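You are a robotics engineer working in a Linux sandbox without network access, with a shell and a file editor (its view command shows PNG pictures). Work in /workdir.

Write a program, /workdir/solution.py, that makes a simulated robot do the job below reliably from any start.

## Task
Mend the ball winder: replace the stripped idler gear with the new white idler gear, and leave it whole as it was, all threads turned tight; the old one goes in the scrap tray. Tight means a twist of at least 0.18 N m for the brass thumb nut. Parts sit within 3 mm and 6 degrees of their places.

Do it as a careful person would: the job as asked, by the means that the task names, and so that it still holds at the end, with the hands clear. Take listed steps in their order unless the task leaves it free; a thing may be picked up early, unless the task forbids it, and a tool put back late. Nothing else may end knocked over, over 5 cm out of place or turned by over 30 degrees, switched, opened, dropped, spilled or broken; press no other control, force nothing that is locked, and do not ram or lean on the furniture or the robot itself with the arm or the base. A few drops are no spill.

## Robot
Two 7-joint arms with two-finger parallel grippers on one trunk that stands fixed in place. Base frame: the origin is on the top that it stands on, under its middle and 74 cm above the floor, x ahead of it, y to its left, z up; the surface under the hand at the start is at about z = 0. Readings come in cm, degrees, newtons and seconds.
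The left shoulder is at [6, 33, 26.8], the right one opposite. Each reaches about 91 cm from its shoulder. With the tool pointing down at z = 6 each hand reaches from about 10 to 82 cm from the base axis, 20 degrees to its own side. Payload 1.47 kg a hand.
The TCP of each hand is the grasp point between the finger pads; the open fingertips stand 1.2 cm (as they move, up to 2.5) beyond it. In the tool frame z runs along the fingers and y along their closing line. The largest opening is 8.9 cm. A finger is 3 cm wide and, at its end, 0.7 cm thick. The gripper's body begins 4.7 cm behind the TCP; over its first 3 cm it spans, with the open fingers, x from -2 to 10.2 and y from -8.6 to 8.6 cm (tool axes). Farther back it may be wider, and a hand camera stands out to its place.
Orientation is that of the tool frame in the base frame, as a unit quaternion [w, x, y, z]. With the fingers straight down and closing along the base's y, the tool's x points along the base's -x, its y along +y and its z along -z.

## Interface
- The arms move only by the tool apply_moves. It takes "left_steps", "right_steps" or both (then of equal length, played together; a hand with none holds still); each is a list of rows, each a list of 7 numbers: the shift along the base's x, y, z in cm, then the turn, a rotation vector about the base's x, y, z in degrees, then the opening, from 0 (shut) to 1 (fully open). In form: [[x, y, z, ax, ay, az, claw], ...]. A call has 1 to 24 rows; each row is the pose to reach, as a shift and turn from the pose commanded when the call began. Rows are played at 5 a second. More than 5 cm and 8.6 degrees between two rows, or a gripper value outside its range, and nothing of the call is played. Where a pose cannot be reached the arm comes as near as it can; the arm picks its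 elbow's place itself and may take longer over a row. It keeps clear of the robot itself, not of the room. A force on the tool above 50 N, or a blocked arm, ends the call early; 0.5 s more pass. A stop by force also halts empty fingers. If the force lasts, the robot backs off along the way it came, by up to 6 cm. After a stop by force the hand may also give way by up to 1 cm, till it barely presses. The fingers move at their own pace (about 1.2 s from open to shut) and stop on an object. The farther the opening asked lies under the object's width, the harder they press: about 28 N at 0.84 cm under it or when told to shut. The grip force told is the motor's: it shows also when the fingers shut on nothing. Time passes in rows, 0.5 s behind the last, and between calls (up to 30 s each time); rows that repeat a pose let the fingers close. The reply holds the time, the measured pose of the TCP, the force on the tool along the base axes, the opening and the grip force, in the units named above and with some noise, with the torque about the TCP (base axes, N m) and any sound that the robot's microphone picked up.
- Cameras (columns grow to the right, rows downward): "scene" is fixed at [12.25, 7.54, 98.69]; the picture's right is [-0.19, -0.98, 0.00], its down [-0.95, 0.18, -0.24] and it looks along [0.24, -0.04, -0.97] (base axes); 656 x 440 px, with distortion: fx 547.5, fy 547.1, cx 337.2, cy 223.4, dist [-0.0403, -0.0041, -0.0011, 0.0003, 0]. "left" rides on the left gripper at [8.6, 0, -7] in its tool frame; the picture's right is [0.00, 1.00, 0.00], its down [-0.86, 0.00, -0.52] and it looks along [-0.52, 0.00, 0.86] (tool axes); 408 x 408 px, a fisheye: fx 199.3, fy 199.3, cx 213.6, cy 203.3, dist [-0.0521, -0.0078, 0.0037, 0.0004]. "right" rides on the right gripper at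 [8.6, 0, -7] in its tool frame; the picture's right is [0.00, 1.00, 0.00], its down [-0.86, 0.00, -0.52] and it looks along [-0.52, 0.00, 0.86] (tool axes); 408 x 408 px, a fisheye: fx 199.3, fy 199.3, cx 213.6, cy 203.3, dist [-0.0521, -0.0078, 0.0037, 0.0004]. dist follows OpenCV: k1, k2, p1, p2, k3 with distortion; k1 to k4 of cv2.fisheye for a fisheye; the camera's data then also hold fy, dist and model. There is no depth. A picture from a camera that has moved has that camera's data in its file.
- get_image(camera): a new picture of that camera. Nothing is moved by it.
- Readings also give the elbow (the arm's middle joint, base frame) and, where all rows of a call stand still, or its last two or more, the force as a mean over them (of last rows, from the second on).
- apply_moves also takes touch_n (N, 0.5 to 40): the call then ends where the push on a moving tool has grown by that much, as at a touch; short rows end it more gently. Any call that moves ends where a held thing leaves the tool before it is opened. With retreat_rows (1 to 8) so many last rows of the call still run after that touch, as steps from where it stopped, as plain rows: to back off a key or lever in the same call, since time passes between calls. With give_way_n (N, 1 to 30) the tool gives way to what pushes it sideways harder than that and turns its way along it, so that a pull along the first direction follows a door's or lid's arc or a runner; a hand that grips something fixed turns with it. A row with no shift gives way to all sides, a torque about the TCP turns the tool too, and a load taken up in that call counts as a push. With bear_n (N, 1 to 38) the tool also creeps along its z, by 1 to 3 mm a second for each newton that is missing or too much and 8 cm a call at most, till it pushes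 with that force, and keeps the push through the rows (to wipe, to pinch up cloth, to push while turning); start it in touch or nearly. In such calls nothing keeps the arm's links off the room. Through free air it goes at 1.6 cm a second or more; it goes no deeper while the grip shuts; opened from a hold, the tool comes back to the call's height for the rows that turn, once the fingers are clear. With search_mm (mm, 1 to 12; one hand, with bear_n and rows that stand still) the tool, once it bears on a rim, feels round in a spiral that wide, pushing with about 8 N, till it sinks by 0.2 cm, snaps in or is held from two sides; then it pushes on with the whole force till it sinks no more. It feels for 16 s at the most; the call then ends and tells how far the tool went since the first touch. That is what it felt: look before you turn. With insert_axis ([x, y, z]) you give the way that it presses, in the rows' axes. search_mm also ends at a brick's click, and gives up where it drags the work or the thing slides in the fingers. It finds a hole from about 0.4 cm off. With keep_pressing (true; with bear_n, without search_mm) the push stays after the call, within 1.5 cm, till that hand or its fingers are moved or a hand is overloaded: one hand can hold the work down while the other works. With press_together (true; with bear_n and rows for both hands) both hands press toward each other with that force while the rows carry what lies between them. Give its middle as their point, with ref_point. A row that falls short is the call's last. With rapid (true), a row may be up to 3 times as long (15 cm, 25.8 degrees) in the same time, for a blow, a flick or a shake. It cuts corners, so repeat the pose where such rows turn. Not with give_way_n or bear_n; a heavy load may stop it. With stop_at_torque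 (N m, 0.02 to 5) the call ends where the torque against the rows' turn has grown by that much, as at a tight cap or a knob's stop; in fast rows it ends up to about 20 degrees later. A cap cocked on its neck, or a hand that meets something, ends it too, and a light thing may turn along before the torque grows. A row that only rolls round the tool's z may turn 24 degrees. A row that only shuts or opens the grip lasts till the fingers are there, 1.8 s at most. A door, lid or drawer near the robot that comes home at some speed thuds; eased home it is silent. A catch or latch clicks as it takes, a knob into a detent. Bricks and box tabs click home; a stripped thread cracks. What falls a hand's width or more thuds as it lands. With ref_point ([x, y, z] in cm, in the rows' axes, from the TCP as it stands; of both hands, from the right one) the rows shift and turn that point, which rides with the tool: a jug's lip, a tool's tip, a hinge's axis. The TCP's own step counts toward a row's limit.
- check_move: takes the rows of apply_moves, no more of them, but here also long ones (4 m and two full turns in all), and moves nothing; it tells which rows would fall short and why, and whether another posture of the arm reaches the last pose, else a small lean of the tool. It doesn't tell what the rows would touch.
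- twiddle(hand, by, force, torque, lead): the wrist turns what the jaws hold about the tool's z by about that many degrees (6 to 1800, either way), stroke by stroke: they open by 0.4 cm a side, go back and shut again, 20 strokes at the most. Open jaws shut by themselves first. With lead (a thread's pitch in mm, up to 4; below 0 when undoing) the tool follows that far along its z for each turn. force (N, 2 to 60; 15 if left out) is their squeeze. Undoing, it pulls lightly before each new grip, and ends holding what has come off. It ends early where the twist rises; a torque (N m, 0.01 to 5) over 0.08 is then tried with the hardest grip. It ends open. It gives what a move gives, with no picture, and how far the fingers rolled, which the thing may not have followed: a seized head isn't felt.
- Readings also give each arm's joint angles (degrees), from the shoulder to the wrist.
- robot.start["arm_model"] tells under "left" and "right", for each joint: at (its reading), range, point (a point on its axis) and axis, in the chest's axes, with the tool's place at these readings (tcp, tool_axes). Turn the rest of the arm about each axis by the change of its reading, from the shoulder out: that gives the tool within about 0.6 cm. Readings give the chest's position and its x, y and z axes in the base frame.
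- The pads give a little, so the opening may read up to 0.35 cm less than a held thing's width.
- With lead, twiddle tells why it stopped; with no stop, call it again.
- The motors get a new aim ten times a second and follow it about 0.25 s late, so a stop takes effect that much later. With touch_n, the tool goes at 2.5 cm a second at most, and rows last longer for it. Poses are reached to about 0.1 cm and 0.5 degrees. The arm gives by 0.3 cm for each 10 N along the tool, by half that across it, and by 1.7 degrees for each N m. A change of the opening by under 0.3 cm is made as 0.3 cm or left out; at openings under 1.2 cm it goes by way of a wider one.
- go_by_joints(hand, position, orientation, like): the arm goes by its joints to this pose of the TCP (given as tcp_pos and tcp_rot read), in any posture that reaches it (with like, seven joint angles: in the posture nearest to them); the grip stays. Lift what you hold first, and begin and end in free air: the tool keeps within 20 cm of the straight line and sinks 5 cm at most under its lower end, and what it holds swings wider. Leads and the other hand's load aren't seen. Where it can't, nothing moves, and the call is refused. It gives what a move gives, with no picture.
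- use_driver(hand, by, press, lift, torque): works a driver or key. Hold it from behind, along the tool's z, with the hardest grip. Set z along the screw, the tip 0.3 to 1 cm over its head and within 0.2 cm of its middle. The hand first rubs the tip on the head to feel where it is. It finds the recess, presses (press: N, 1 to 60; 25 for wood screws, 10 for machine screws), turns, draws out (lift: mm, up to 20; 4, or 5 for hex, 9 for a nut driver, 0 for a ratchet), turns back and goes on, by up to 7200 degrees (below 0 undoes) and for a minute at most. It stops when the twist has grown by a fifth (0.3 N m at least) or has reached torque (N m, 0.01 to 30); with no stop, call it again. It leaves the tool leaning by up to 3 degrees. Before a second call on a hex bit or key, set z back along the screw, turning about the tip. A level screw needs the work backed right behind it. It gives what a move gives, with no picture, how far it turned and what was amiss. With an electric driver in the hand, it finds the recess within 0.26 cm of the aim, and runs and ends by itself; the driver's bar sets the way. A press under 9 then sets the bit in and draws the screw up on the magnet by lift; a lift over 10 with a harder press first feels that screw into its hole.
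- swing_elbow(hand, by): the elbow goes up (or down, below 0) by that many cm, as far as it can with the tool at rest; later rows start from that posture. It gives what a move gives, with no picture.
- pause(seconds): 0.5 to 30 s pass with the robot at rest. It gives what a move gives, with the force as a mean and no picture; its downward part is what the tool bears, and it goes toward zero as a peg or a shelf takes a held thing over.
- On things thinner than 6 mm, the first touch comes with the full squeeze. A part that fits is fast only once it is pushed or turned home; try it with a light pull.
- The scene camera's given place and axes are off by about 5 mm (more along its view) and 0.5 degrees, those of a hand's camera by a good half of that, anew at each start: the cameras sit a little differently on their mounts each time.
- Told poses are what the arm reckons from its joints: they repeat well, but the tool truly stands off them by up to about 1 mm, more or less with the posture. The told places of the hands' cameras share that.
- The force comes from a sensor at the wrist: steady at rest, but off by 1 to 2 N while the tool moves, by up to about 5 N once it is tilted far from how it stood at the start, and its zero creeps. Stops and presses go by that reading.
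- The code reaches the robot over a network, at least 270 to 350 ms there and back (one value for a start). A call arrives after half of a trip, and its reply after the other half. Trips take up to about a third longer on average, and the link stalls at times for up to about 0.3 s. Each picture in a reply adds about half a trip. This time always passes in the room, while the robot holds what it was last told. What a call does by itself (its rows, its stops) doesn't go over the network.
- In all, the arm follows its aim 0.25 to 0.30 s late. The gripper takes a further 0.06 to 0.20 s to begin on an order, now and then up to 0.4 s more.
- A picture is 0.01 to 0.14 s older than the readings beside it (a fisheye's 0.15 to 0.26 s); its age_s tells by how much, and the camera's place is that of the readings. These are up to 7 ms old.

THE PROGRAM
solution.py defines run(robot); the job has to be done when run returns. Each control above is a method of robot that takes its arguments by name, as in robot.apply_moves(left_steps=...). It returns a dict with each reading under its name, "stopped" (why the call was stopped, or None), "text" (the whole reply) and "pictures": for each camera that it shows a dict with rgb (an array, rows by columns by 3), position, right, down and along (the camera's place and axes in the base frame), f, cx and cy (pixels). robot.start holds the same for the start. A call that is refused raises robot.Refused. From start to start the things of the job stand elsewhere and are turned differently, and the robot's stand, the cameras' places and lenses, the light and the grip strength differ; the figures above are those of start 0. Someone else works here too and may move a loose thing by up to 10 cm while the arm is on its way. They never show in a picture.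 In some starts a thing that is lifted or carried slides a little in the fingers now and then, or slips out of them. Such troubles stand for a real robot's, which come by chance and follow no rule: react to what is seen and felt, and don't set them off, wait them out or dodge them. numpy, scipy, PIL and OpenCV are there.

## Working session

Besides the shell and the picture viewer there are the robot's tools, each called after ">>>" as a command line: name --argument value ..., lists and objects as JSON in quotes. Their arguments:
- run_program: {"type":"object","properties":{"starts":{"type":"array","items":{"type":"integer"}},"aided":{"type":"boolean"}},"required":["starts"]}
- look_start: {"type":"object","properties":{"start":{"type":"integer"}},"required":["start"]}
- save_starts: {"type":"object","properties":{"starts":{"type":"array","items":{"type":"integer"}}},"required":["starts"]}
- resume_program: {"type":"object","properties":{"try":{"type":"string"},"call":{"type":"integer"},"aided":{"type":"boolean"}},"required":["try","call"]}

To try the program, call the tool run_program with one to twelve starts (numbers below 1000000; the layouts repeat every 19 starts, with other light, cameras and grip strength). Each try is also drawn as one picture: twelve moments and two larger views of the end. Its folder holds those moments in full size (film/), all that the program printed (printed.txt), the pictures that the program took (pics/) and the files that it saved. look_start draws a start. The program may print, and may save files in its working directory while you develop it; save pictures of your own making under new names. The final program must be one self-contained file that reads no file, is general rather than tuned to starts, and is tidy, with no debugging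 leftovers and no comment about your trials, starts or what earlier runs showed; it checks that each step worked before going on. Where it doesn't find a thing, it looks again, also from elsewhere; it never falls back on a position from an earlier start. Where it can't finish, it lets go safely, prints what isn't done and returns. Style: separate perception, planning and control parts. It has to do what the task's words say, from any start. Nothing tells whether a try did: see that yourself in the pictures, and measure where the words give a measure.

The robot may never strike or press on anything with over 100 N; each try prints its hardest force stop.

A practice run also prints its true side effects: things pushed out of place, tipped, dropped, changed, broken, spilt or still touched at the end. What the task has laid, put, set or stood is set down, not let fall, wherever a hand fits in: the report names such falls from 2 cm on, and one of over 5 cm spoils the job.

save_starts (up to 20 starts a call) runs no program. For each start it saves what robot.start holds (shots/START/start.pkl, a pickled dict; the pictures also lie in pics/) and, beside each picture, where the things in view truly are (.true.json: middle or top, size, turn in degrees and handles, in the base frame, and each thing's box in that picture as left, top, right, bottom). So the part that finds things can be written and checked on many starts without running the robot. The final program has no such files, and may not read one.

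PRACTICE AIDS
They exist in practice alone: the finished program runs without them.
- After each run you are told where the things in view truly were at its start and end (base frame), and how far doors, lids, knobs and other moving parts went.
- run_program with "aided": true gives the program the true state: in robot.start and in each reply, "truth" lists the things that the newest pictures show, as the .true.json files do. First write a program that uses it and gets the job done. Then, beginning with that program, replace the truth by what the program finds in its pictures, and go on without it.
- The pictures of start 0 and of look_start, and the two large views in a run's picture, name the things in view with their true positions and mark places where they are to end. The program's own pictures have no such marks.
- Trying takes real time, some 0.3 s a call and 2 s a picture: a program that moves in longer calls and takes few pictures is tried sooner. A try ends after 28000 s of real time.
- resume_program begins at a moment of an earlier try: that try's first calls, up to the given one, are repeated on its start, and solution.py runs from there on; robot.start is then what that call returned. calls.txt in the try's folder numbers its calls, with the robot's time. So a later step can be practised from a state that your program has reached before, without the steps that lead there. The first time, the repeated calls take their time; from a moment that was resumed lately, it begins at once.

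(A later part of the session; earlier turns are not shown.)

```bash
cd /workdir && cat src/15_parts.py src/35_scene.py
```

```text
BOARD_TOP = 0.9
FULL_OPENING = 8.87

# Each shape has its origin in the middle of its foot. The base's x runs towards the crank.
STUD_X, SPINDLE_X, PIN_X = 10.2, 4.2, -1.0
BASE = (
    Block(-11.9, 11.9, -4.73, 4.73, 0.35, 1.58, colour="blue"),
    Round(1.74, 2.63, 3.44, x=SPINDLE_X), Round(1.74, 2.63, 1.47, x=-SPINDLE_X),
    Round(1.58, 3.64, 0.26, x=PIN_X),
    *(solid for side in (-1, 1) for solid in (
        Round(1.58, 3.92, 1.0, x=side * STUD_X, colour="blue"), Round(3.92, 5.72, 0.23, x=side * STUD_X),
        Round(2.63, 4.72, 0.89, x=side * SPINDLE_X), Round(4.72, 6.04, 0.35, x=side * SPINDLE_X))),
)
BOARD = (Block(-45, 45, -18, 18, -0.2, 0, opaque=False),)
TRAY = (Block(-6, 6, -4.5, 4.5, 1.8, 1.97, colour="grey", opaque=False),)
TRAY_FLOOR = 0.4
TRAY_WALLS = (Block(-6, 6, -4.5, 4.5, 0, TRAY_FLOOR), *(Block(x, x + 0.5, -4.5, 4.5, 0, 2) for x in (-6, 5.5)),
              *(Block(-6, 6, y, y + 0.5, 0, 2) for y in (-4.5, 4)))
NUT = (Round(0, 0.47, 0.78, bore=0.35, colour="brass"), Round(0.47, 1.55, 1.27, bore=0.35, colour="brass"))
COVER = (Block(-11.8, 11.8, -2.7, 2.7, 1.0, 1.55, colour="glass", opaque=False,
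               holes=((-STUD_X, 0, 0.37), (-SPINDLE_X, 0, 1.0), (SPINDLE_X, 0, 1.0), (STUD_X, 0, 0.37))),)
CRANK = (Round(0, 2.32, 1.58, colour="red"), Block(-4.37, -1.4, -0.7, 0.7, 1.82, 2.32, colour="red"),
         Round(2.32, 3.8, 0.45, 0.85, x=-3.68, rims=(0,)), Round(3.8, 4.85, 0.85, 0.5, x=-3.68, rims=(1,)))
CONE = (Round(0, 1.85, 1.04), Round(1.85, 2.0, 2.92, colour="cream"),
        Round(2.0, 8.4, 1.88, 1.57, rims=(0,), colour="cream"), Round(8.4, 8.7, 1.57, 1.31, rims=(1,)))


def gear_solids(colour):
    return Round(0, 0.95, 1.8, bore=0.39, colour=colour), Round(0.95, 2.05, 0.89, bore=0.39, colour=colour)


def fingertip(opening):
    """How far the fingertips stand beyond the TCP."""
    return float(np.interp(opening, [2.6, 3.5, 4.5, 5.5, 7.0, FULL_OPENING], [2.5, 2.45, 2.38, 2.2, 1.87, 1.2]))


def hand_solids(opening):
    """The fingers and the palm in the tool frame."""
    tip, inner = fingertip(opening), opening / 2
    solids = [Block(-2.3, 2.3, -6, 6, -12, -4.7)]
    for thickness, z0, z1 in ((0.8, -1.8, 0), (1.6, -3.6, -1.5), (3.0, -6, -3.4), (5.0, -8, -5.6)):
        for side in (-1, 1):
            y0, y1 = sorted((side * inner, side * (inner + thickness)))
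            solids.append(Block(-1.5, 1.5, y0, y1, tip + z0, tip + z1))
    return tuple(solids)


@dataclass(eq=False)
class Thing:
    """Something on the board. It looks the same after a turn by period, which is 0 if it is round."""
    name: str
    solids: tuple
    period: float
    pose: Pose = None
    lost: bool = False

    @property
    def body(self):
        return Body(self.solids, self.pose)

    @property
    def shape(self):
        return Body(self.solids, Pose())

    @property
    def bulk(self):
        """What the hand can run into."""
        return Body(TRAY_WALLS if self.solids is TRAY else self.solids, self.pose)

    @property
    def colour(self):
        return next(solid.colour for solid in self.solids if solid.colour)

    @property
    def yaw_spread(self):
        return 30 / np.abs(self.shape.cloud()[:, 0]).max() if self.period else 0.0


@dataclass(eq=False)
class Part(Thing):
    """A part of the winder that the hand moves."""
    seat: Pose = None     # its place in the frame of the base
    hold: float = 0.0     # height of the TCP over its foot in the plain grip from above
    width: float = 0.0    # what the jaws close on
    band: tuple = ()      # between which heights over its foot the jaws can take it
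    steady: float = 0.0   # the tilt from which it falls back onto its foot
    perch: float = 0.0    # how far over its seat it rests before it is pushed or turned home
    entry: float = 1.8    # how far over its seat it is clear of the pins
    seated: bool = True

    @property
    def gap(self):
        """The opening with which the fingers come and go."""
        return self.width + 1.6

    @property
    def waist(self):
        return sum(self.band) / 2


def winder_parts():
    """The cone, the crank, both nuts, the cover, the stripped gear and the white one."""
    gear = dict(period=0, seat=Pose([PIN_X, 0, 1.7]), hold=2.65, width=3.45, band=(0.2, 0.8), steady=45, entry=2.5)
    nut = dict(solids=NUT, period=0, hold=2.75, width=2.5, band=(0.7, 1.3), steady=20, perch=0.54)
    return [
        Part("cone", CONE, 0, seat=Pose([-SPINDLE_X, 0, 4.8]), hold=7.3, width=3.45, band=(4.9, 5.9), steady=5,
             perch=0.12),
        Part("crank", CRANK, 360, seat=Pose([SPINDLE_X, 0, 4.8]), hold=2.9, width=3.2, band=(0.6, 1.9), steady=15,
             perch=0.12),
        Part("nut by the crank", seat=Pose([STUD_X, 0, 4.5]), **nut),
        Part("nut by the cone", seat=Pose([-STUD_X, 0, 4.5]), **nut),
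        Part("cover", COVER, 180, seat=Pose([0, 0, 2.9]), hold=2.45, width=5.4, band=(0.3, 1.3), steady=40,
             entry=2.7),
        Part("stripped gear", gear_solids("brass"), **gear),
        Part("white gear", gear_solids("white"), seated=False, **gear),
    ]


# ----------------------------------------------------------------------------
# Perception: what stands where
# ----------------------------------------------------------------------------

GOOD_EDGES = 0.6
SURE_EDGES = 0.8
GOOD_COLOUR = 0.35
WINDER_EDGES = 0.43


class Scene:
    """The things of the job and where the pictures put them."""

    def __init__(self):
        self.board = Thing("board", BOARD, 180)
        self.base = Thing("winder", BASE, 360)
        self.tray = Thing("scrap tray", TRAY, 180)
        self.parts = winder_parts()
        self.cone, self.crank, *self.nuts, self.cover, self.old_gear, self.new_gear = self.parts

    def things(self, *without):
        things = (self.base, self.tray, *self.parts)
        return [thing for thing in things if thing.pose is not None and thing not in without]

    def bodies(self, *without):
        return [thing.body for thing in self.things(*without) if not thing.lost]

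    def winder(self):
        return [self.base, *(part for part in self.parts if part.seated)]

    def loose_parts(self, *without):
        return self.things(self.tray, *self.winder(), *without)

    def seat_of(self, part):
        return self.base.pose @ part.seat

    def on_pins(self, part):
        """Whether a part stands over its seat."""
        return part.pose.tilt < 10 and norm((part.pose.p - self.seat_of(part).p)[:2]) < 0.6

    def put_winder(self, pose):
        self.base.pose = pose
        for part in self.winder()[1:]:
            part.pose = self.seat_of(part)

    def on_board(self, points, margin=0.0):
        if self.board.pose is None:
            return np.ones(points.shape[:-1], bool)
        local = np.abs(self.board.pose.inverse()(points)[..., :2])
        return np.all(local < BOARD[0].box()[1, :2] - margin, axis=-1)

    def floor(self, points, margin=0.5):
        """The height of the board or of the table under the points."""
        return np.where(self.on_board(points, margin), BOARD_TOP, 0.0)

    def in_tray(self, part):
        return bool(np.all(np.abs(self.tray.pose.inverse()(part.pose.p)[:2]) < (4.4, 2.9)))

    def search_spots(self, thing):
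        """Where to look for a thing: where it was last, and then all over the board."""
        last = (thing.pose or self.base.pose).p
        return [last, *nearest_first(self.board.pose, 26, 0, 26, last)]

    def judge_light(self, view):
        """Takes the colour of the lit, bare board as the measure for all other colours."""
        if self.board.pose is None:
            return
        x, y = np.meshgrid(span(42, 1.5), span(15, 1.5))
        points = self.board.pose(np.c_[x.ravel(), y.ravel(), np.zeros(x.size)])
        colours = sample(view.image, view.project(points[view.sees(points, self.bodies())]))
        if len(colours) > 40:
            order = np.argsort(colours.sum(axis=1))
            view.board_colour = np.median(colours[order[len(order) * 4 // 10:len(order) * 8 // 10]], axis=0)

    # The winder and the board

    def rough_winder(self, pose):
        """The winder at a pose, without the crank's arm, which may point anywhere."""
        return [Body(BASE, pose), *(Body(part.solids[:1] if part is self.crank else part.solids, pose @ part.seat)
                                    for part in self.winder()[1:])]

    def find_winder(self, views):
        """Finds the winder roughly: anywhere at first, and later near where it stood."""
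        if self.board.pose is None:
            start, yaws, radius = Pose([35, 0, BOARD_TOP]), span(180, 6), 65
        else:
            start, yaws, radius = self.base.pose, span(42, 3), 18

        def score(pose):
            bodies = [body for body in self.rough_winder(pose) if body.solids not in (COVER, self.old_gear.solids)]
            return colour_match(bodies, views, [])

        best = max(proposals(self.base, start, yaws, views, [], radius, self.on_board, 0.6), key=score, default=None)
        if best is None or score(best) < 0.48:
            return False
        self.put_winder(best)
        return True

    def survey(self, views):
        """Measures the winder, and the camera's place on its mount, in views from several sides."""
        others = self.bodies(*self.winder())
        pose = calibrate(self.rough_winder(self.base.pose), views, others)
        if edge_match(self.rough_winder(pose), views, others)[0] < 0.5:
            return False
        self.put_winder(pose)
        return True

    def measure_board(self, views):
        self.board.pose = align([Body(BOARD, self.base.pose)], views, self.bodies(),
                                [span(12, 0.4), span(9, 0.3), [0], [0], [0], [0]])

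    def measure_crank(self, views):
        """Notes which way the crank points."""
        crank, others = self.crank, self.bodies(self.crank)
        pose = max((crank.pose.upright(turn) for turn in range(0, 360, 6)),
                   key=lambda turned: colour_match([Body(CRANK[1:2], turned)], views, others))
        pose = align([Body(CRANK, pose)], views, others, [[0]] * 5 + [span(12, 1.5)])
        pose = fit_edges([Body(CRANK, pose)], views, others, [0.05, 0.05, 0, 0, 0, 3])
        crank.seat = crank.seat.upright(pose.yaw - crank.pose.yaw)
        self.put_winder(self.base.pose)

    def follow_winder(self, view, *without):
        """Measures the winder anew, as it creeps a little under the work."""
        bodies = [thing.body for thing in self.winder() if thing not in without]
        others = self.bodies(*(thing for thing in self.winder() if thing not in without))
        for limit in (0.3, 1.5):
            pose = align(bodies, [view], others, [span(limit, limit / 6)] * 2 + [[0]] * 3 + [span(4 * limit, limit)])
            pose = fit_edges(moved_together(bodies, pose), [view], others, [0.3, 0.3, 0, 0, 0, 1])
            if edge_match(moved_together(bodies, pose), [view], others)[0] > WINDER_EDGES:
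                self.put_winder(pose)
                return True
        return False

    def sits_home(self, part, view):
        """Whether the picture shows the part on its seat and down at its height."""
        body, others = part.body, self.bodies(part)
        pose = align([body], [view], others, [[0], [0], np.arange(-0.3, 2.5, 0.1), [0], [0], [0]], doubt=0.1)
        pose = fit_edges([body.at(pose)], [view], others, [0.02, 0.02, 0.4, 0, 0, part.yaw_spread])
        return abs(pose.p[2] - part.pose.p[2]) < 0.3 and edge_match([body.at(pose)], [view], others)[0] > WINDER_EDGES

    # Loose things that stand upright

    def rating(self, body, views, others, enough=GOOD_EDGES):
        """How well the pictures show the body; 0 if it is not there."""
        edges, count = edge_match([body], views, others)
        colour = colour_match([body], views, others)
        there = (count > 15 and edges > enough and colour > GOOD_COLOUR) or (count > 45 and edges > SURE_EDGES)
        return edges * min(1.0, 0.5 + colour) if there else 0.0

    def settle(self, thing, pose, view, enough=GOOD_EDGES):
        """Fits the standing thing near a pose. Gives the pose and its rating."""
        body, others, turn = thing.shape.at(pose), self.bodies(thing), thing.yaw_spread
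        turns = span(1.5 * turn, turn / 4) if turn else [0]
        pose = align([body], [view], others, [span(0.8, 0.1)] * 2 + [[0]] * 3 + [turns], doubt=0.03)
        pose = fit_edges([body.at(pose)], [view], others, [0.3, 0.3, 0, 0, 0, turn])
        return pose, self.rating(body.at(pose), [view], others, enough)

    def confirm(self, thing, view):
        pose, rating = self.settle(thing, thing.pose, view)
        if rating:
            thing.pose = pose
        return bool(rating)

    def search(self, thing, view, centre, radius, enough=GOOD_EDGES):
        """Looks for the thing standing on the board within a radius."""
        start = Pose(at_height(centre, BOARD_TOP), about_z(thing.pose.yaw if thing.pose else 0))
        yaws = span(thing.period / 2, 1.5 * thing.yaw_spread) if thing.period else [0]
        found = [self.settle(thing, pose, view, enough)
                 for pose in proposals(thing, start, yaws, [view], self.bodies(thing), radius, self.on_board)]
        pose, rating = max(found, key=lambda candidate: candidate[1], default=(None, 0))
        if rating:
            thing.pose, thing.lost = pose, False
        return bool(rating)

    def track(self, thing, view):
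        """Measures a thing where it stood, or nearby, as someone may have moved it."""
        return self.confirm(thing, view) or self.search(thing, view, thing.pose.p, 13)

    def track_all(self, view, *without):
        """Keeps up with the loose things that the view shows well, and notes those that are gone."""
        for thing in self.things(*without, *self.winder()):
            near = norm(thing.pose.p - view.camera.p) < 30
            if near and not thing.lost and view.sees(thing.body.cloud(), self.bodies(thing)).mean() > 0.7:
                if not self.settle(thing, thing.pose, view, 0.5)[1] and not self.search(thing, view, thing.pose.p, 12):
                    thing.lost = colour_match([thing.body], [view], self.bodies(thing)) < 0.15

    def measure_tray(self, view):
        """Measures the tray and the stripped gear that should be in it."""
        self.tray.lost = not self.track(self.tray, view)
        self.old_gear.lost = not self.confirm(self.old_gear, view)

    def pose_in_hand(self, part, view):
        """The pose of a held part, which may have slid or turned between the fingers."""
        body, axes, turn = part.body, downward(view.hand.pose.facing), part.yaw_spread
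        turns = span(turn, turn / 4) if turn else [0]
        pose = align([body], [view], [], [[0], [0], span(1.2, 0.1), [0], span(6, 3), turns], axes, doubt=0.1)
        pose = fit_edges([body.at(pose)], [view], [], [0.04, 0.04, 0.4, 0, 2, turn], axes)
        if part is not self.cover and Pose(R=part.pose.R.T @ pose.R).tilt < 4:
            pose = fit_edges([body.at(Pose(pose.p, part.pose.R))], [view], [], [0.02, 0.02, 0.4, 0, 0, turn], axes)
        return pose

    # Parts that have fallen

    def patches(self, part, views, centre):
        """Places round a centre that show the part's colour, the likeliest first."""
        volume = ColourVolume(part.colour, views, self.bodies(part), centre, 20, 0.6)
        peaks = [(point, strength - 0.012 * norm((point - part.pose.p)[:2]))
                 for point, strength in volume.peaks(min(part.width, 3.5))]
        return [point for point, _ in sorted(peaks, key=lambda peak: -peak[1])]

    def locate(self, part, patch, wide_views, near_views):
        """Fits the part, whichever way up it lies, to a patch of its colour."""
        others, radius = self.bodies(part), 20 if part is self.cover else 8
        volume = ColourVolume(part.colour, wide_views + near_views, others, patch, radius, radius / 32)
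        pose = fit_fallen(part, likely_poses(part, volume, patch), near_views, others, self.floor)
        if not self.rating(part.shape.at(pose), near_views, others):
            return False
        if pose.tilt < 8 and abs(pose.p[2] - BOARD_TOP) < 0.3:
            pose = pose.upright().level_with(BOARD_TOP)
        part.pose, part.lost = pose, False
        return True
```

```bash
cd /workdir && cat dev/wrap.py; for s in 1 2 5; do echo "=== $s"; grep -nE "^(==|!!|  )" runs/020_start$s/log.txt | grep -v settle | cut -c1-175 | head -40; done
```

```text
# ---- development wrapper ----
import pickle, time as _time
np.set_printoptions(suppress=True, precision=2, linewidth=250)
LOG = open('log.txt', 'w')
def log(*a): print(*a, file=LOG, flush=True)
class Proxy:
    def __init__(s, robot):
        s._r = robot; s.start = robot.start; s.Refused = robot.Refused; s.n = 0; s.last = robot.start; s.truth = None; s.job = None
    def __getattr__(s, name):
        def call(**kw):
            r = getattr(s._r, name)(**kw); s.n += 1
            if name == 'get_image':
                d = dict(r); d['read'] = {k: v for k, v in s.last.items() if k != 'pictures'}
                if s.job:
                    sc = s.job.scene; h = next(h for h in s.job.hands if h.arm.side == kw['camera']); m = h.mount or Pose(); d['mount'] = (m.p, m.R)
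                    d['belief'] = {t.name: (t.pose.p, t.pose.R, getattr(t, 'seated', None)) for t in (sc.board, *sc.things()) if t.pose is not None}
                    d['lost'] = [t.name for t in sc.things() if t.lost]; d['held'] = h.held and h.held.name
                pickle.dump(d, open(f'p{s.n:04d}.pkl', 'wb')); s.truth = r.get('truth'); log(f'#{s.n} picture')
                return r
            if 'clock' not in r: log(f'#{s.n} {name}', r['text'][:200].replace('\n', ' | ')); return r
            s.last = r; side = kw.get('hand') or ('left' if 'left_steps' in kw else 'right')
            P = Pose(R=Rotation.from_quat(np.roll(r[side+'_tcp_rot'], -1)).as_matrix())
            keys = ('clock','left_','right_','chest','left joints','right joints','stops so far')
            extra = ' | '.join(l[:170] for l in r['text'].split('\n') if not l.startswith(keys))
            rows = kw.get(side+'_steps'); o = {k: v for k, v in kw.items() if 'steps' not in k}
            log(f"#{s.n} {side[0]} t={r['clock']:.0f} {len(rows) if rows else name} {np.array(rows[-1]) if rows else ''} {o or ''} p={np.array(r[side+'_tcp_pos'])} f={wrap(P.facing):.1f} tl={180-P.tilt:.1f} F={np.array(r[side+'_force'])} T={r[side+'_wrist_torque'][2]:.2f} o={r[side+'_opening']} j7={r[side+'_joint angles'][6]:.0f} {extra}")
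            return r
        return call
NAMES = {'cone':'winding cone','crank':'winder crank','cover':'gear cover','stripped gear':'stripped idler gear','white gear':'white idler gear','winder':'ball winder base','scrap tray':'scrap tray'}
def vs_truth(thing, pose=None):
    pose = pose or thing.pose
    if not PROXY.truth or pose is None: return ''
    T = [t for t in PROXY.truth if t['name'] == NAMES.get(thing.name, 'brass thumb nut') and 'centre' in t]
    if not T: return 'no truth'
    mid = {'cone':[0,0,4.35],'crank':[-1.4,0,2.4],'cover':[0,0,.8],'winder':[0,0,3.05],'scrap tray':[0,0,1]}.get(thing.name, [0,0,1.05 if 'gear' in thing.name else .8])
    c = pose(mid); t = min(T, key=lambda t: norm(c-t['centre']))
    dy = wrap(pose.yaw - t['yaw'] - (90 if thing.name == 'crank' else 0), min(thing.period, 180)) if thing.period else 0
    return f"err={c-t['centre']} dyaw={dy:.1f} tilt={pose.tilt:.1f}/{t.get('tilt')}"
LAST = {'e': (0, 0), 'c': 0}
def trace(cls, name, thing=None):
    fn = getattr(cls, name)
    def wrapped(self, *a, **k):
        t0 = _time.process_time(); r = fn(self, *a, **k); th = thing(self, *a); pose = r if isinstance(r, Pose) else th.pose
        what = f'moved {r.p-th.pose.p} {rotation_vector(r.R@th.pose.R.T)}' if isinstance(r, Pose) else r
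        log(f"   {name} {th.name} -> {what} {pose.p if pose else None} {vs_truth(th, pose)} e={LAST['e'][0]:.2f}/{LAST['e'][1]} cpu={_time.process_time()-t0:.1f}" + (f" dz={LAST['fit'].p[2]-pose.p[2]:.2f}" if name == 'sits_home' else '')); return r
    setattr(cls, name, wrapped)
for _n in ('confirm', 'search', 'pose_in_hand', 'sits_home', 'locate', 'patches'): trace(Scene, _n, lambda s, t, *a: t)
for _n in ('follow_winder', 'survey', 'find_winder'): trace(Scene, _n, lambda s, *a: s.base)
_em, _cm, _fe, _settle = edge_match, colour_match, fit_edges, Scene.settle
def edge_match(*a): LAST['e'] = _em(*a); return LAST['e']
def colour_match(*a): LAST['c'] = _cm(*a); return LAST['c']
def fit_edges(*a, **k): LAST['fit'] = _fe(*a, **k); return LAST['fit']
def settle(self, thing, pose, views, *a, **k):
    r = _settle(self, thing, pose, views, *a, **k); log(f"      settle {thing.name} {r[0].p} e={LAST['e'][0]:.2f}/{LAST['e'][1]} c={LAST['c']:.2f} s={r[1]:.2f} moved={norm(r[0].p-pose.p):.2f}"); return r
Scene.settle = settle
def announce(cls, name):
    fn = getattr(cls, name)
    def wrapped(self, *a, **k):
        log(f"  > {name} {self.arm.side} {[getattr(x, 'name', '') for x in a]}"); return fn(self, *a, **k)
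    setattr(cls, name, wrapped)
for _n in ('survey', 'find_fallen', 'reach_aslant', 'park'): announce(Hand, _n)
_attempt = Repair.attempt
def attempt(self, name, action, *things):
    def act(*a):
        log(f'== {name}')
        try: return action(*a)
        except (Setback, self.robot.Refused) as e: log(f'!! SETBACK {e}'); raise
    return _attempt(self, name, act, *things)
Repair.attempt = attempt
def run(robot):
    global PROXY
    PROXY = Proxy(robot); job = Repair(PROXY); PROXY.job = job
    job.run(); print('time', PROXY.last['clock'], 'calls', PROXY.n)
=== 1
1:== finding the winder
2:   find_winder winder -> True [ 35.6 -28.2   0.9]  e=0.00/0 cpu=0.8
3:== measuring the winder
6:  > survey right []
13:   survey winder -> True [ 35.58 -28.1    0.9 ] err=[ 0.08 -0.1  -0.05] dyaw=-0.3 tilt=0.0/0 e=0.82/2866 cpu=1.2
14:== finding the white gear
20:   search white gear -> True [ 39.6  -48.82   0.9 ] err=[ 0.1  -0.62 -0.05] dyaw=0.0 tilt=0.0/0 e=0.45/140 cpu=0.6
28:   search white gear -> True [ 39.61 -48.3    0.9 ] err=[ 0.11 -0.1  -0.05] dyaw=0.0 tilt=0.0/0 e=0.44/136 cpu=0.3
29:== finding the scrap tray
35:   search scrap tray -> True [ 44.57 -58.45   0.9 ] err=[ 0.07 -0.45  0.  ] dyaw=0.2 tilt=0.0/0 e=0.46/165 cpu=1.7
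43:   search scrap tray -> True [ 44.59 -58.07   0.9 ] err=[ 0.09 -0.07  0.  ] dyaw=-0.1 tilt=0.0/0 e=0.30/168 cpu=1.1
44:== drop cone 0
47:   follow_winder winder -> True [ 35.6  -28.09   0.9 ] err=[ 0.1  -0.09 -0.05] dyaw=-0.3 tilt=0.0/0 e=0.81/838 cpu=0.2
51:   follow_winder winder -> True [ 35.61 -28.1    0.9 ] err=[ 0.11 -0.1  -0.05] dyaw=-0.2 tilt=0.0/0 e=0.79/860 cpu=0.2
57:  DROP cone [ 31.26 -37.28   7.99] 5.530843944693181
59:  > find_fallen right ['cone', '']
67:   patches cone -> [array([ 25.06, -36.88,   3.6 ]), array([ 32.26, -37.48,   9.6 ]), array([ 11.26, -34.48,   1.8 ]), array([ 50.86, -40.48,   7.8 ]), array([ 50.86, -29.0
74:   locate cone -> True [ 30.37 -37.32   4.07] err=[ 0.11 -0.09 -0.1 ] dyaw=0.0 tilt=101.6/102 e=0.75/629 cpu=9.7
77:  > reach_aslant right ['cone']
85:  > park right ['']
92:   pose_in_hand cone -> moved [ 0.04 -0.07  0.04] [0. 0. 0.] [ 31.54 -58.06   6.93] err=[ 0.15 -0.13 -0.09] dyaw=0.0 tilt=91.5/92 e=0.90/138 cpu=0.0
98:   pose_in_hand cone -> moved [ 0.06  0.02 -0.01] [0. 0. 0.] [ 43.75 -11.2    6.87] err=[ 0.14 -0.16 -0.07] dyaw=0.0 tilt=91.8/92 e=0.90/138 cpu=0.0
102:   pose_in_hand cone -> moved [ 0.04 -0.1  -0.  ] [0. 0. 0.] [35.77 -7.19  6.87] err=[ 0.21 -0.08 -0.04] dyaw=0.0 tilt=91.5/92 e=0.90/138 cpu=0.0
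106:   pose_in_hand cone -> moved [ 0.   -0.04  0.04] [0. 0. 0.] [33.68 -7.11  6.87] err=[ 0.21 -0.08 -0.06] dyaw=0.0 tilt=91.7/92 e=0.90/138 cpu=0.0
114:  > find_fallen right ['cone', '']
122:   patches cone -> [array([ 27.7 , -11.48,   3.  ]), array([ 52.3 , -11.48,  10.2 ]), array([ 52.3 , -25.88,  10.2 ]), array([ 47.5 , -21.08,  10.2 ]), array([ 12.7 , -27.
129:   locate cone -> True [32.65 -7.26  4.07] err=[ 0.06 -0.08 -0.03] dyaw=0.0 tilt=101.9/102 e=0.78/628 cpu=8.6
130:  > reach_aslant right ['cone']
137:  > park right ['']
143:   pose_in_hand cone -> moved [0.   0.01 0.2 ] [0. 0. 0.] [36.7  -1.12  7.05] err=[-0.01  0.04  0.18] dyaw=0.0 tilt=92.2/92 e=0.78/628 cpu=0.0
151:  > find_fallen right ['cone', '']
159:   patches cone -> [array([31.32, -6.1 ,  3.  ]), array([55.32, -9.1 ,  6.  ]), array([ 55.32, -18.1 ,   6.6 ]), array([ 30.72, -18.7 ,   0.  ]), array([43.92, 18.5 , 10.2
166:   locate cone -> True [35.72 -1.44  4.02] err=[ 0.04 -0.09 -0.07] dyaw=0.0 tilt=101.8/102 e=0.80/630 cpu=10.4
167:  > reach_aslant right ['cone']
174:  > park right ['']
180:   pose_in_hand cone -> moved [ 0.05 -0.05 -0.14] [0. 0. 0.] [37.86  0.85  3.79] err=[ 0.03 -0.03 -0.06] dyaw=0.0 tilt=1.9/2 e=0.80/630 cpu=0.0
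188:  > find_fallen right ['cone', '']
196:   patches cone -> [array([37.53,  0.69,  8.4 ]), array([57.33, -8.91,  3.6 ]), array([ 57.33, -15.51,   3.6 ]), array([ 54.33, -14.31,  10.2 ]), array([19.53, 20.49, 10.2
203:   locate cone -> True [38.01  0.82  0.9 ] err=[ 0.11 -0.08 -0.05] dyaw=0.0 tilt=0.0/0 e=0.92/612 cpu=9.3
204:== drop crank 0
=== 2
1:== finding the winder
2:   find_winder winder -> True [35.6 12.   0.9]  e=0.00/0 cpu=0.7
3:== measuring the winder
6:  > survey left []
13:   survey winder -> True [35.54 12.03  0.9 ] err=[ 0.04  0.03 -0.05] dyaw=-0.4 tilt=0.0/0 e=0.71/2881 cpu=1.2
14:== finding the white gear
20:   search white gear -> True [36.68 -8.88  0.9 ] err=[-0.22  0.12 -0.05] dyaw=0.0 tilt=0.0/0 e=0.50/138 cpu=0.5
28:   search white gear -> True [36.93 -8.95  0.9 ] err=[ 0.03  0.05 -0.05] dyaw=0.0 tilt=0.0/0 e=0.42/138 cpu=0.4
29:== finding the scrap tray
35:   search scrap tray -> True [ 44.22 -18.1    0.9 ] err=[-0.28 -0.1   0.  ] dyaw=0.2 tilt=0.0/0 e=0.34/168 cpu=1.6
43:   search scrap tray -> True [ 44.54 -18.     0.9 ] err=[ 0.04 -0.    0.  ] dyaw=-0.2 tilt=0.0/0 e=0.34/168 cpu=1.1
44:== drop cone 0
47:   follow_winder winder -> True [35.56 12.04  0.9 ] err=[ 0.06  0.04 -0.05] dyaw=-0.3 tilt=0.0/0 e=0.85/845 cpu=0.2
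52:   follow_winder winder -> True [35.59 12.01  0.9 ] err=[ 0.09  0.01 -0.05] dyaw=-0.4 tilt=0.0/0 e=0.80/633 cpu=0.2
58:  DROP cone [34.42  1.87  8.99] 30.300699082960705
60:  > find_fallen left ['cone', '']
68:   patches cone -> [array([54.02, -2.53,  7.2 ]), array([54.02,  6.47,  7.8 ]), array([54.02, 19.07, 10.2 ]), array([32.42, 14.27,  5.4 ]), array([19.82, 21.47,  6.6 ])] [3
77:   locate cone -> False [34.42  1.87  0.9 ] err=[ 15.01 -23.62   2.35] dyaw=0.0 tilt=30.4/102 e=0.44/640 cpu=9.8
88:   locate cone -> False [34.42  1.87  0.9 ] err=[ 15.01 -23.62   2.35] dyaw=0.0 tilt=30.4/102 e=0.34/653 cpu=9.0
99:   locate cone -> False [34.42  1.87  0.9 ] err=[ 15.01 -23.62   2.35] dyaw=0.0 tilt=30.4/102 e=0.45/664 cpu=8.2
100:  > find_fallen left ['cone', '']
107:   patches cone -> [array([58.74,  2.53,  0.  ]), array([58.74, 11.53,  1.2 ]), array([52.74, -3.47,  7.8 ]), array([30.54,  1.33,  0.  ]), array([58.74, 20.53,  1.2 ]), a
118:   locate cone -> False [34.42  1.87  0.9 ] err=[ 15.01 -23.62   2.35] dyaw=0.0 tilt=30.4/102 e=0.33/532 cpu=8.2
129:   locate cone -> False [34.42  1.87  0.9 ] err=[ 15.01 -23.62   2.35] dyaw=0.0 tilt=30.4/102 e=0.28/482 cpu=9.4
140:   locate cone -> False [34.42  1.87  0.9 ] err=[ 15.01 -23.62   2.35] dyaw=0.0 tilt=30.4/102 e=0.44/646 cpu=9.6
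141:  > find_fallen left ['cone', '']
149:   patches cone -> [array([58.55, -7.27,  1.8 ]), array([38.75,  5.93,  3.6 ]), array([54.35, -6.67, 10.2 ]), array([58.55,  5.93,  1.8 ]), array([ 18.95, -25.87,  10.2 ])
160:   locate cone -> False [34.42  1.87  0.9 ] err=[ 15.01 -23.62   2.35] dyaw=0.0 tilt=30.4/102 e=0.46/622 cpu=9.2
167:   locate cone -> False [34.42  1.87  0.9 ] err=[ 15.01 -23.62   2.35] dyaw=0.0 tilt=30.4/102 e=0.33/381 cpu=9.5
176:   locate cone -> False [34.42  1.87  0.9 ] err=[ 15.01 -23.62   2.35] dyaw=0.0 tilt=30.4/102 e=0.46/710 cpu=10.3
177:  > find_fallen left ['cone', '']
184:   patches cone -> [array([58.92, 21.93,  0.6 ]), array([19.32, 27.93,  4.2 ]), array([58.92, 30.93,  1.2 ]), array([55.92, 30.93, 10.2 ])] [34.42  1.87  0.9 ] err=[ 15.01
195:   locate cone -> False [34.42  1.87  0.9 ] err=[ 15.01 -23.62   2.35] dyaw=0.0 tilt=30.4/102 e=0.46/418 cpu=8.3
203:   locate cone -> True [17.52 31.65  3.24] err=[0.05 0.09 0.01] dyaw=0.0 tilt=102.4/102 e=0.79/640 cpu=9.0
206:  > survey right []
214:   survey winder -> True [35.43 12.06  0.9 ] err=[-0.07  0.06 -0.05] dyaw=0.1 tilt=0.0/0 e=0.79/3170 cpu=0.9
216:  > reach_aslant right ['cone']
218:!! SETBACK the hand cannot reach its aim
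219:== drop cone 0
220:  > reach_aslant right ['cone']
=== 5
1:== finding the winder
2:   find_winder winder -> True [35.6 12.   0.9]  e=0.00/0 cpu=0.8
3:== measuring the winder
6:  > survey left []
13:   survey winder -> True [35.59 12.13  0.9 ] err=[ 0.09  0.13 -0.05] dyaw=-0.0 tilt=0.0/0 e=0.74/2883 cpu=1.0
14:== finding the white gear
20:   search white gear -> True [44.84  9.01  0.9 ] err=[-0.46  0.01 -0.05] dyaw=0.0 tilt=0.0/0 e=0.42/138 cpu=0.6
28:   search white gear -> True [45.43  9.14  0.9 ] err=[ 0.13  0.14 -0.05] dyaw=0.0 tilt=0.0/0 e=0.50/88 cpu=0.3
29:== finding the scrap tray
35:   search scrap tray -> True [ 43.84 -18.05   0.9 ] err=[-0.66 -0.05  0.  ] dyaw=-0.7 tilt=0.0/0 e=0.52/168 cpu=1.5
43:   search scrap tray -> True [ 44.59 -17.81   0.9 ] err=[0.09 0.19 0.  ] dyaw=0.1 tilt=0.0/0 e=0.34/168 cpu=1.2
44:== drop cone 0
47:   follow_winder winder -> True [35.57 12.07  0.9 ] err=[ 0.07  0.07 -0.05] dyaw=0.1 tilt=0.0/0 e=0.86/837 cpu=0.2
52:   follow_winder winder -> True [35.59 12.06  0.9 ] err=[ 0.09  0.06 -0.05] dyaw=-0.0 tilt=0.0/0 e=0.79/631 cpu=0.2
58:  DROP cone [36.98  1.    9.38] 29.228449014837427
60:  > find_fallen left ['cone', '']
68:   patches cone -> [array([56.58, -4.  ,  5.4 ]), array([56.58,  5.  ,  5.4 ]), array([56.58, -8.2 ,  5.4 ]), array([56.58, 11.  ,  5.4 ]), array([56.58, 18.2 ,  5.4 ]), ar
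77:   locate cone -> False [36.98  1.    0.9 ] err=[ 20.31 -21.62   2.3 ] dyaw=0.0 tilt=29.2/102 e=0.41/612 cpu=8.8
88:   locate cone -> False [36.98  1.    0.9 ] err=[ 20.31 -21.62   2.3 ] dyaw=0.0 tilt=29.2/102 e=0.35/593 cpu=8.9
99:   locate cone -> False [36.98  1.    0.9 ] err=[ 20.31 -21.62   2.3 ] dyaw=0.0 tilt=29.2/102 e=0.44/708 cpu=8.1
100:  > find_fallen left ['cone', '']
108:   patches cone -> [array([50.19, -4.57, 10.2 ]), array([57.99,  0.23,  3.  ]), array([57.99, 10.43,  3.  ]), array([18.39, 21.83,  4.2 ]), array([57.99, 24.83,  3.6 ]), a
119:   locate cone -> False [36.98  1.    0.9 ] err=[ 20.31 -21.62   2.3 ] dyaw=0.0 tilt=29.2/102 e=0.41/627 cpu=8.9
130:   locate cone -> False [36.98  1.    0.9 ] err=[ 20.31 -21.62   2.3 ] dyaw=0.0 tilt=29.2/102 e=0.45/451 cpu=9.3
142:   locate cone -> False [36.98  1.    0.9 ] err=[ 20.31 -21.62   2.3 ] dyaw=0.0 tilt=29.2/102 e=0.50/412 cpu=8.4
143:  > find_fallen left ['cone', '']
151:   patches cone -> [array([ 57.98, -11.97,   3.6 ]), array([57.98, -3.57,  3.6 ]), array([54.38, -5.37, 10.2 ]), array([57.98,  4.23,  4.2 ]), array([ 54.98, -10.17,  10.2
160:   locate cone -> False [36.98  1.    0.9 ] err=[ 20.31 -21.62   2.3 ] dyaw=0.0 tilt=29.2/102 e=0.52/613 cpu=9.6
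171:   locate cone -> False [36.98  1.    0.9 ] err=[ 20.31 -21.62   2.3 ] dyaw=0.0 tilt=29.2/102 e=0.44/612 cpu=9.3
182:   locate cone -> False [36.98  1.    0.9 ] err=[ 20.31 -21.62   2.3 ] dyaw=0.0 tilt=29.2/102 e=0.46/524 cpu=9.6
183:  > find_fallen left ['cone', '']
191:   patches cone -> [array([58.01, 17.83,  2.4 ]), array([58.01, 26.83,  3.6 ]), array([18.41, 25.03,  4.8 ]), array([20.21, 31.63, 10.2 ]), array([51.41, 27.43, 10.2 ])] [
202:   locate cone -> False [36.98  1.    0.9 ] err=[ 20.31 -21.62   2.3 ] dyaw=0.0 tilt=29.2/102 e=0.45/497 cpu=8.0
213:   locate cone -> False [36.98  1.    0.9 ] err=[ 20.31 -21.62   2.3 ] dyaw=0.0 tilt=29.2/102 e=0.46/372 cpu=8.1
222:   locate cone -> True [14.21 28.66  3.25] err=[ 0.06  0.18 -0.04] dyaw=0.0 tilt=101.9/102 e=0.80/651 cpu=10.0
223:  > reach_aslant left ['cone']
231:  > park left ['']
237:!! SETBACK the hand cannot reach its aim
238:== drop cone 0
239:  > park left ['']
```

```bash
cd /workdir && sed -n '214,226p' runs/020_start2/log.txt | cut -c1-420; echo; sed -n '223,242p' runs/020_start5/log.txt | cut -c1-420; echo; n=$(grep -n '!!' runs/020_start1/log.txt | head -1 | cut -d: -f1); sed -n "$((n-22)),$((n+6))p" runs/020_start1/log.txt | grep -v settle| cut -c1-420
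```

```text
   survey winder -> True [35.43 12.06  0.9 ] err=[-0.07  0.06 -0.05] dyaw=0.1 tilt=0.0/0 e=0.79/3170 cpu=0.9
      settle white gear [36.85 -8.86  0.9 ] e=0.79/100 c=0.96 s=0.79 moved=0.12
  > reach_aslant right ['cone']
#158 r t=437 10 [-18.02  19.63  -6.46   0.16  -0.01  -9.7    1.  ]  p=[20.56 28.39 13.02] f=81.5 tl=0.2 F=[ 0.  -0.2  0. ] T=0.01 o=8.87 j7=-17 right hand out of reach, approached as far as the arm can: row 9 (row 9: the arm would meet the other arm; short by 1.8 cm and 1.0 degrees)
!! SETBACK the hand cannot reach its aim
== drop cone 0
  > reach_aslant right ['cone']
#159 r t=438 2 [-3.04  3.26 -1.02 -0.18 -0.15 -1.59  1.  ]  p=[20.58 28.36 13.03] f=81.5 tl=0.2 F=[-0.1 -0.2 -0.1] T=0.01 o=8.87 j7=-17 right hand out of reach, approached as far as the arm can: row 1 (row 1: the arm would meet the other arm; short by 2.3 cm and 1.0 degrees)
!! SETBACK the hand cannot reach its aim
== drop cone 0
  > reach_aslant right ['cone']
#160 r t=439 2 [-3.06  3.29 -1.03 -0.18 -0.15 -1.59  1.  ]  p=[20.58 28.36 13.02] f=81.5 tl=0.2 F=[ 0.  -0.4  0. ] T=0.01 o=8.87 j7=-17 right hand out of reach, approached as far as the arm can: row 1 (row 1: the arm would meet the other arm; short by 2.3 cm and 1.0 degrees)
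!! SETBACK the hand cannot reach its aim

  > reach_aslant left ['cone']
#167 l t=466 16 [  3.73   1.62  -2.14  -0.31  -0.07 124.51   1.  ]  p=[22.19 24.69 12.02] f=-27.8 tl=0.3 F=[ 0.4 -0.2 -0.6] T=-0.01 o=8.88 j7=22 
#168 check_move every row is in reach
#169 l t=468 7 [ -5.34  -1.88  -0.2   25.83  24.62 -36.72   0.53]  p=[16.82 22.73 11.81] f=-66.1 tl=34.8 F=[ 0.  -1.4 -0.3] T=-0.05 o=4.77 j7=2 
#170 l t=470 5 [ 0.03  0.08 -6.57  0.28 -0.02  0.33  0.53]  p=[16.83 22.89  5.27] f=-65.5 tl=35.3 F=[ 0.5 -1.3  0. ] T=-0.01 o=4.77 j7=0 
#171 l t=473 7 [ 0.02 -0.08 -2.03 -0.14 -0.36 -0.28  0.53] {'touch_n': 4.0} p=[16.93 22.75  3.17] f=-65.9 tl=34.9 F=[-0.2 -1.4 -0.6] T=-0.06 o=4.77 j7=-2 
#172 l t=475 2 [0. 0. 0. 0. 0. 0. 0.]  p=[16.93 22.76  3.18] f=-65.9 tl=34.9 F=[-0.2 -1.7 -0.2] T=-0.07 o=3.55 j7=-2 
#173 l t=476 4 [0. 0. 1. 0. 0. 0. 0.] {'touch_n': 14} p=[16.9  22.8   4.23] f=-65.8 tl=34.8 F=[ 0.2 -1.7 -0.9] T=-0.05 o=3.55 j7=-0 
  > park left ['']
#174 l t=479 6 [0.   0.   7.53 0.   0.   0.   0.  ]  p=[16.93 22.82 11.73] f=-65.9 tl=34.9 F=[-0.4 -0.9 -0.8] T=-0.06 o=3.55 j7=2 
#175 l t=481 7 [  3.24  -2.12   0.27 -25.84 -24.37  36.87   0.  ]  p=[20.18 20.62 12.03] f=-27.7 tl=0.3 F=[ 0.3 -1.1 -1.1] T=-0.01 o=3.55 j7=35 
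#176 check_move left hand would fall short: row 1, 2 (row 1: the arm would meet the robot's body; short by 16.8 cm and 67.0 degrees; another posture of the arm reaches the last pose)
#177 check_move every row is in reach
#178 l t=483 13 [  3.44   1.62  -1.75   9.5  -70.11  62.28   0.  ]  p=[20.34 20.72 11.89] f=-24.5 tl=3.4 F=[ 0.7 -0.7 -1. ] T=0.00 o=3.55 j7=38 left hand out of reach, approached as far as the arm can: row 2 (row 2: the arm would meet the robot's body; short by 0.4 cm and 10.0 degrees)
!! SETBACK the hand cannot reach its aim
== drop cone 0
  > park left ['']
#179 l t=485 3 [ -0.93  -1.67   0.11   1.96   2.8  -22.17   0.  ]  p=[19.45 19.08 12.07] f=-46.2 tl=0.3 F=[ 0.2 -0.4 -0.9] T=0.00 o=3.55 j7=25 
#180 check_move left hand would fall short: row 1, 2 (row 1: the arm would meet the robot's body; short by 18.5 cm and 66.0 degrees; another posture of the arm reaches the last pose)
#181 check_move every row is in reach

#312 r t=687 4 [0. 0. 1. 0. 0. 0. 0.] {'touch_n': 14} p=[25.65  4.43  4.75] f=61.9 tl=5.0 F=[ 0.  -0.2 -0.4] T=-0.01 o=2.42 j7=-3 
  > park right ['']
#313 r t=688 1 [0.   0.   0.79 0.   0.   0.   0.  ]  p=[25.64  4.39  5.6 ] f=62.1 tl=5.0 F=[-0.1 -0.2 -0.8] T=-0.01 o=2.42 j7=-2 
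#314 r t=690 3 [-0.83 -1.52  6.4   4.45 -2.27  0.25  0.  ]  p=[24.7   2.86 11.91] f=62.0 tl=0.5 F=[ 0.  -0.6 -0.6] T=0.00 o=2.42 j7=1 
#315 check_move right hand would fall short: row 2 (row 2: joint 6 at its end (1 is at the shoulder); short by 8.9 cm and 2.0 degrees; another posture of the arm reaches the last pose)
#316 check_move every row is in reach
#317 r t=695 15 [ -1.08   1.72  -5.63  22.78 -73.83 -77.11   0.  ]  p=[23.67  4.67  6.34] f=-27.5 tl=70.5 F=[ 0.2 -0.3 -0.5] T=0.00 o=2.42 j7=158 
#318 picture
   pose_in_hand nut by the crank -> moved [-0.02 -0.06  0.23] [0. 0. 0.] [24.76  4.03  4.42] err=[ 0.05 -0.07  0.19] dyaw=0.0 tilt=16.0/15 e=0.94/209 cpu=0.0
#319 check_move right hand would fall short: row 1, 2 (row 1: the arm would meet the robot's body; short by 4.8 cm and 71.0 degrees; another posture of the arm reaches the last pose)
#320 check_move every row is in reach
#321 r t=698 1 [-0.03 -0.03  0.    0.44  0.28  0.63  0.  ]  p=[23.67  4.64  6.34] f=-26.9 tl=69.8 F=[-0.1 -0.3 -0.3] T=0.02 o=2.42 j7=158 
#322 r t=700 5 [-0.03 -0.   -2.48 -0.34 -0.02  0.01  0.  ] {'touch_n': 3.0} p=[23.62  4.62  3.86] f=-26.9 tl=69.7 F=[ 0.1 -0.1 -0.2] T=-0.01 o=2.42 j7=160 
#323 r t=702 9 [ 0.02  0.02 -1.8   0.01 -0.36  0.03  0.  ] {'touch_n': 3.0} p=[23.68  4.62  3.18] f=-26.9 tl=70.3 F=[ 0.2 -0.1  0.8] T=-0.03 o=2.42 j7=161 stopped in row 6 (right hand): the force on the tool changed by as much as was asked; the commanded pose now lies on the row's line, as far along as the tool got
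#324 r t=703 4 [0. 0. 0. 0. 0. 0. 0.]  p=[23.68  4.62  3.18] f=-26.9 tl=70.3 F=[ 0.3 -0.4  0.6] T=0.02 o=2.42 j7=161 
#325 r t=705 2 [0.   0.   0.   0.   0.   0.   0.42]  p=[23.68  4.62  3.18] f=-26.9 tl=70.3 F=[ 0.1 -0.3  0.1] T=0.01 o=3.71 j7=161 
#326 r t=707 4 [0.   0.   4.   0.   0.   0.   0.42]  p=[23.65  4.6   7.2 ] f=-26.9 tl=70.2 F=[ 0.1 -0.2  0.2] T=-0.01 o=3.71 j7=157 
  > find_fallen right ['nut by the crank', '']
#327 r t=709 8 [ 0.    0.   11.3   0.    0.    0.    0.42]  p=[23.6   4.59 18.51] f=-26.9 tl=70.2 F=[ 0.2 -0.4  0.3] T=0.02 o=3.71 j7=146 
#328 r t=711 10 [  1.12  -0.57  -0.01  47.56  52.66 -26.22   1.  ]  p=[23.71  4.61 18.54] f=-29.3 tl=64.3 F=[ 0.1 -0.5  0. ] T=0.02 o=8.86 j7=145 right hand out of reach, approached as far as the arm can: row 2 (row 2: the arm would meet the other arm; short by 0.2 cm and 9.0 degrees)
!! SETBACK the hand cannot reach its aim
== drop nut by the crank 0
  > find_fallen right ['nut by the crank', '']
#329 r t=712 9 [  1.01  -0.59  -0.04  44.25  47.45 -24.57   1.  ]  p=[23.7   4.61 18.54] f=-29.3 tl=64.3 F=[-0.1 -0.2 -0.1] T=0.00 o=8.86 j7=145 right hand out of reach, approached as far as the arm can: row 1 (row 1: the arm would meet the other arm; short by 0.1 cm and 8.0 degrees)
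!! SETBACK the hand cannot reach its aim
== drop nut by the crank 0
  > find_fallen right ['nut by the crank', '']
```

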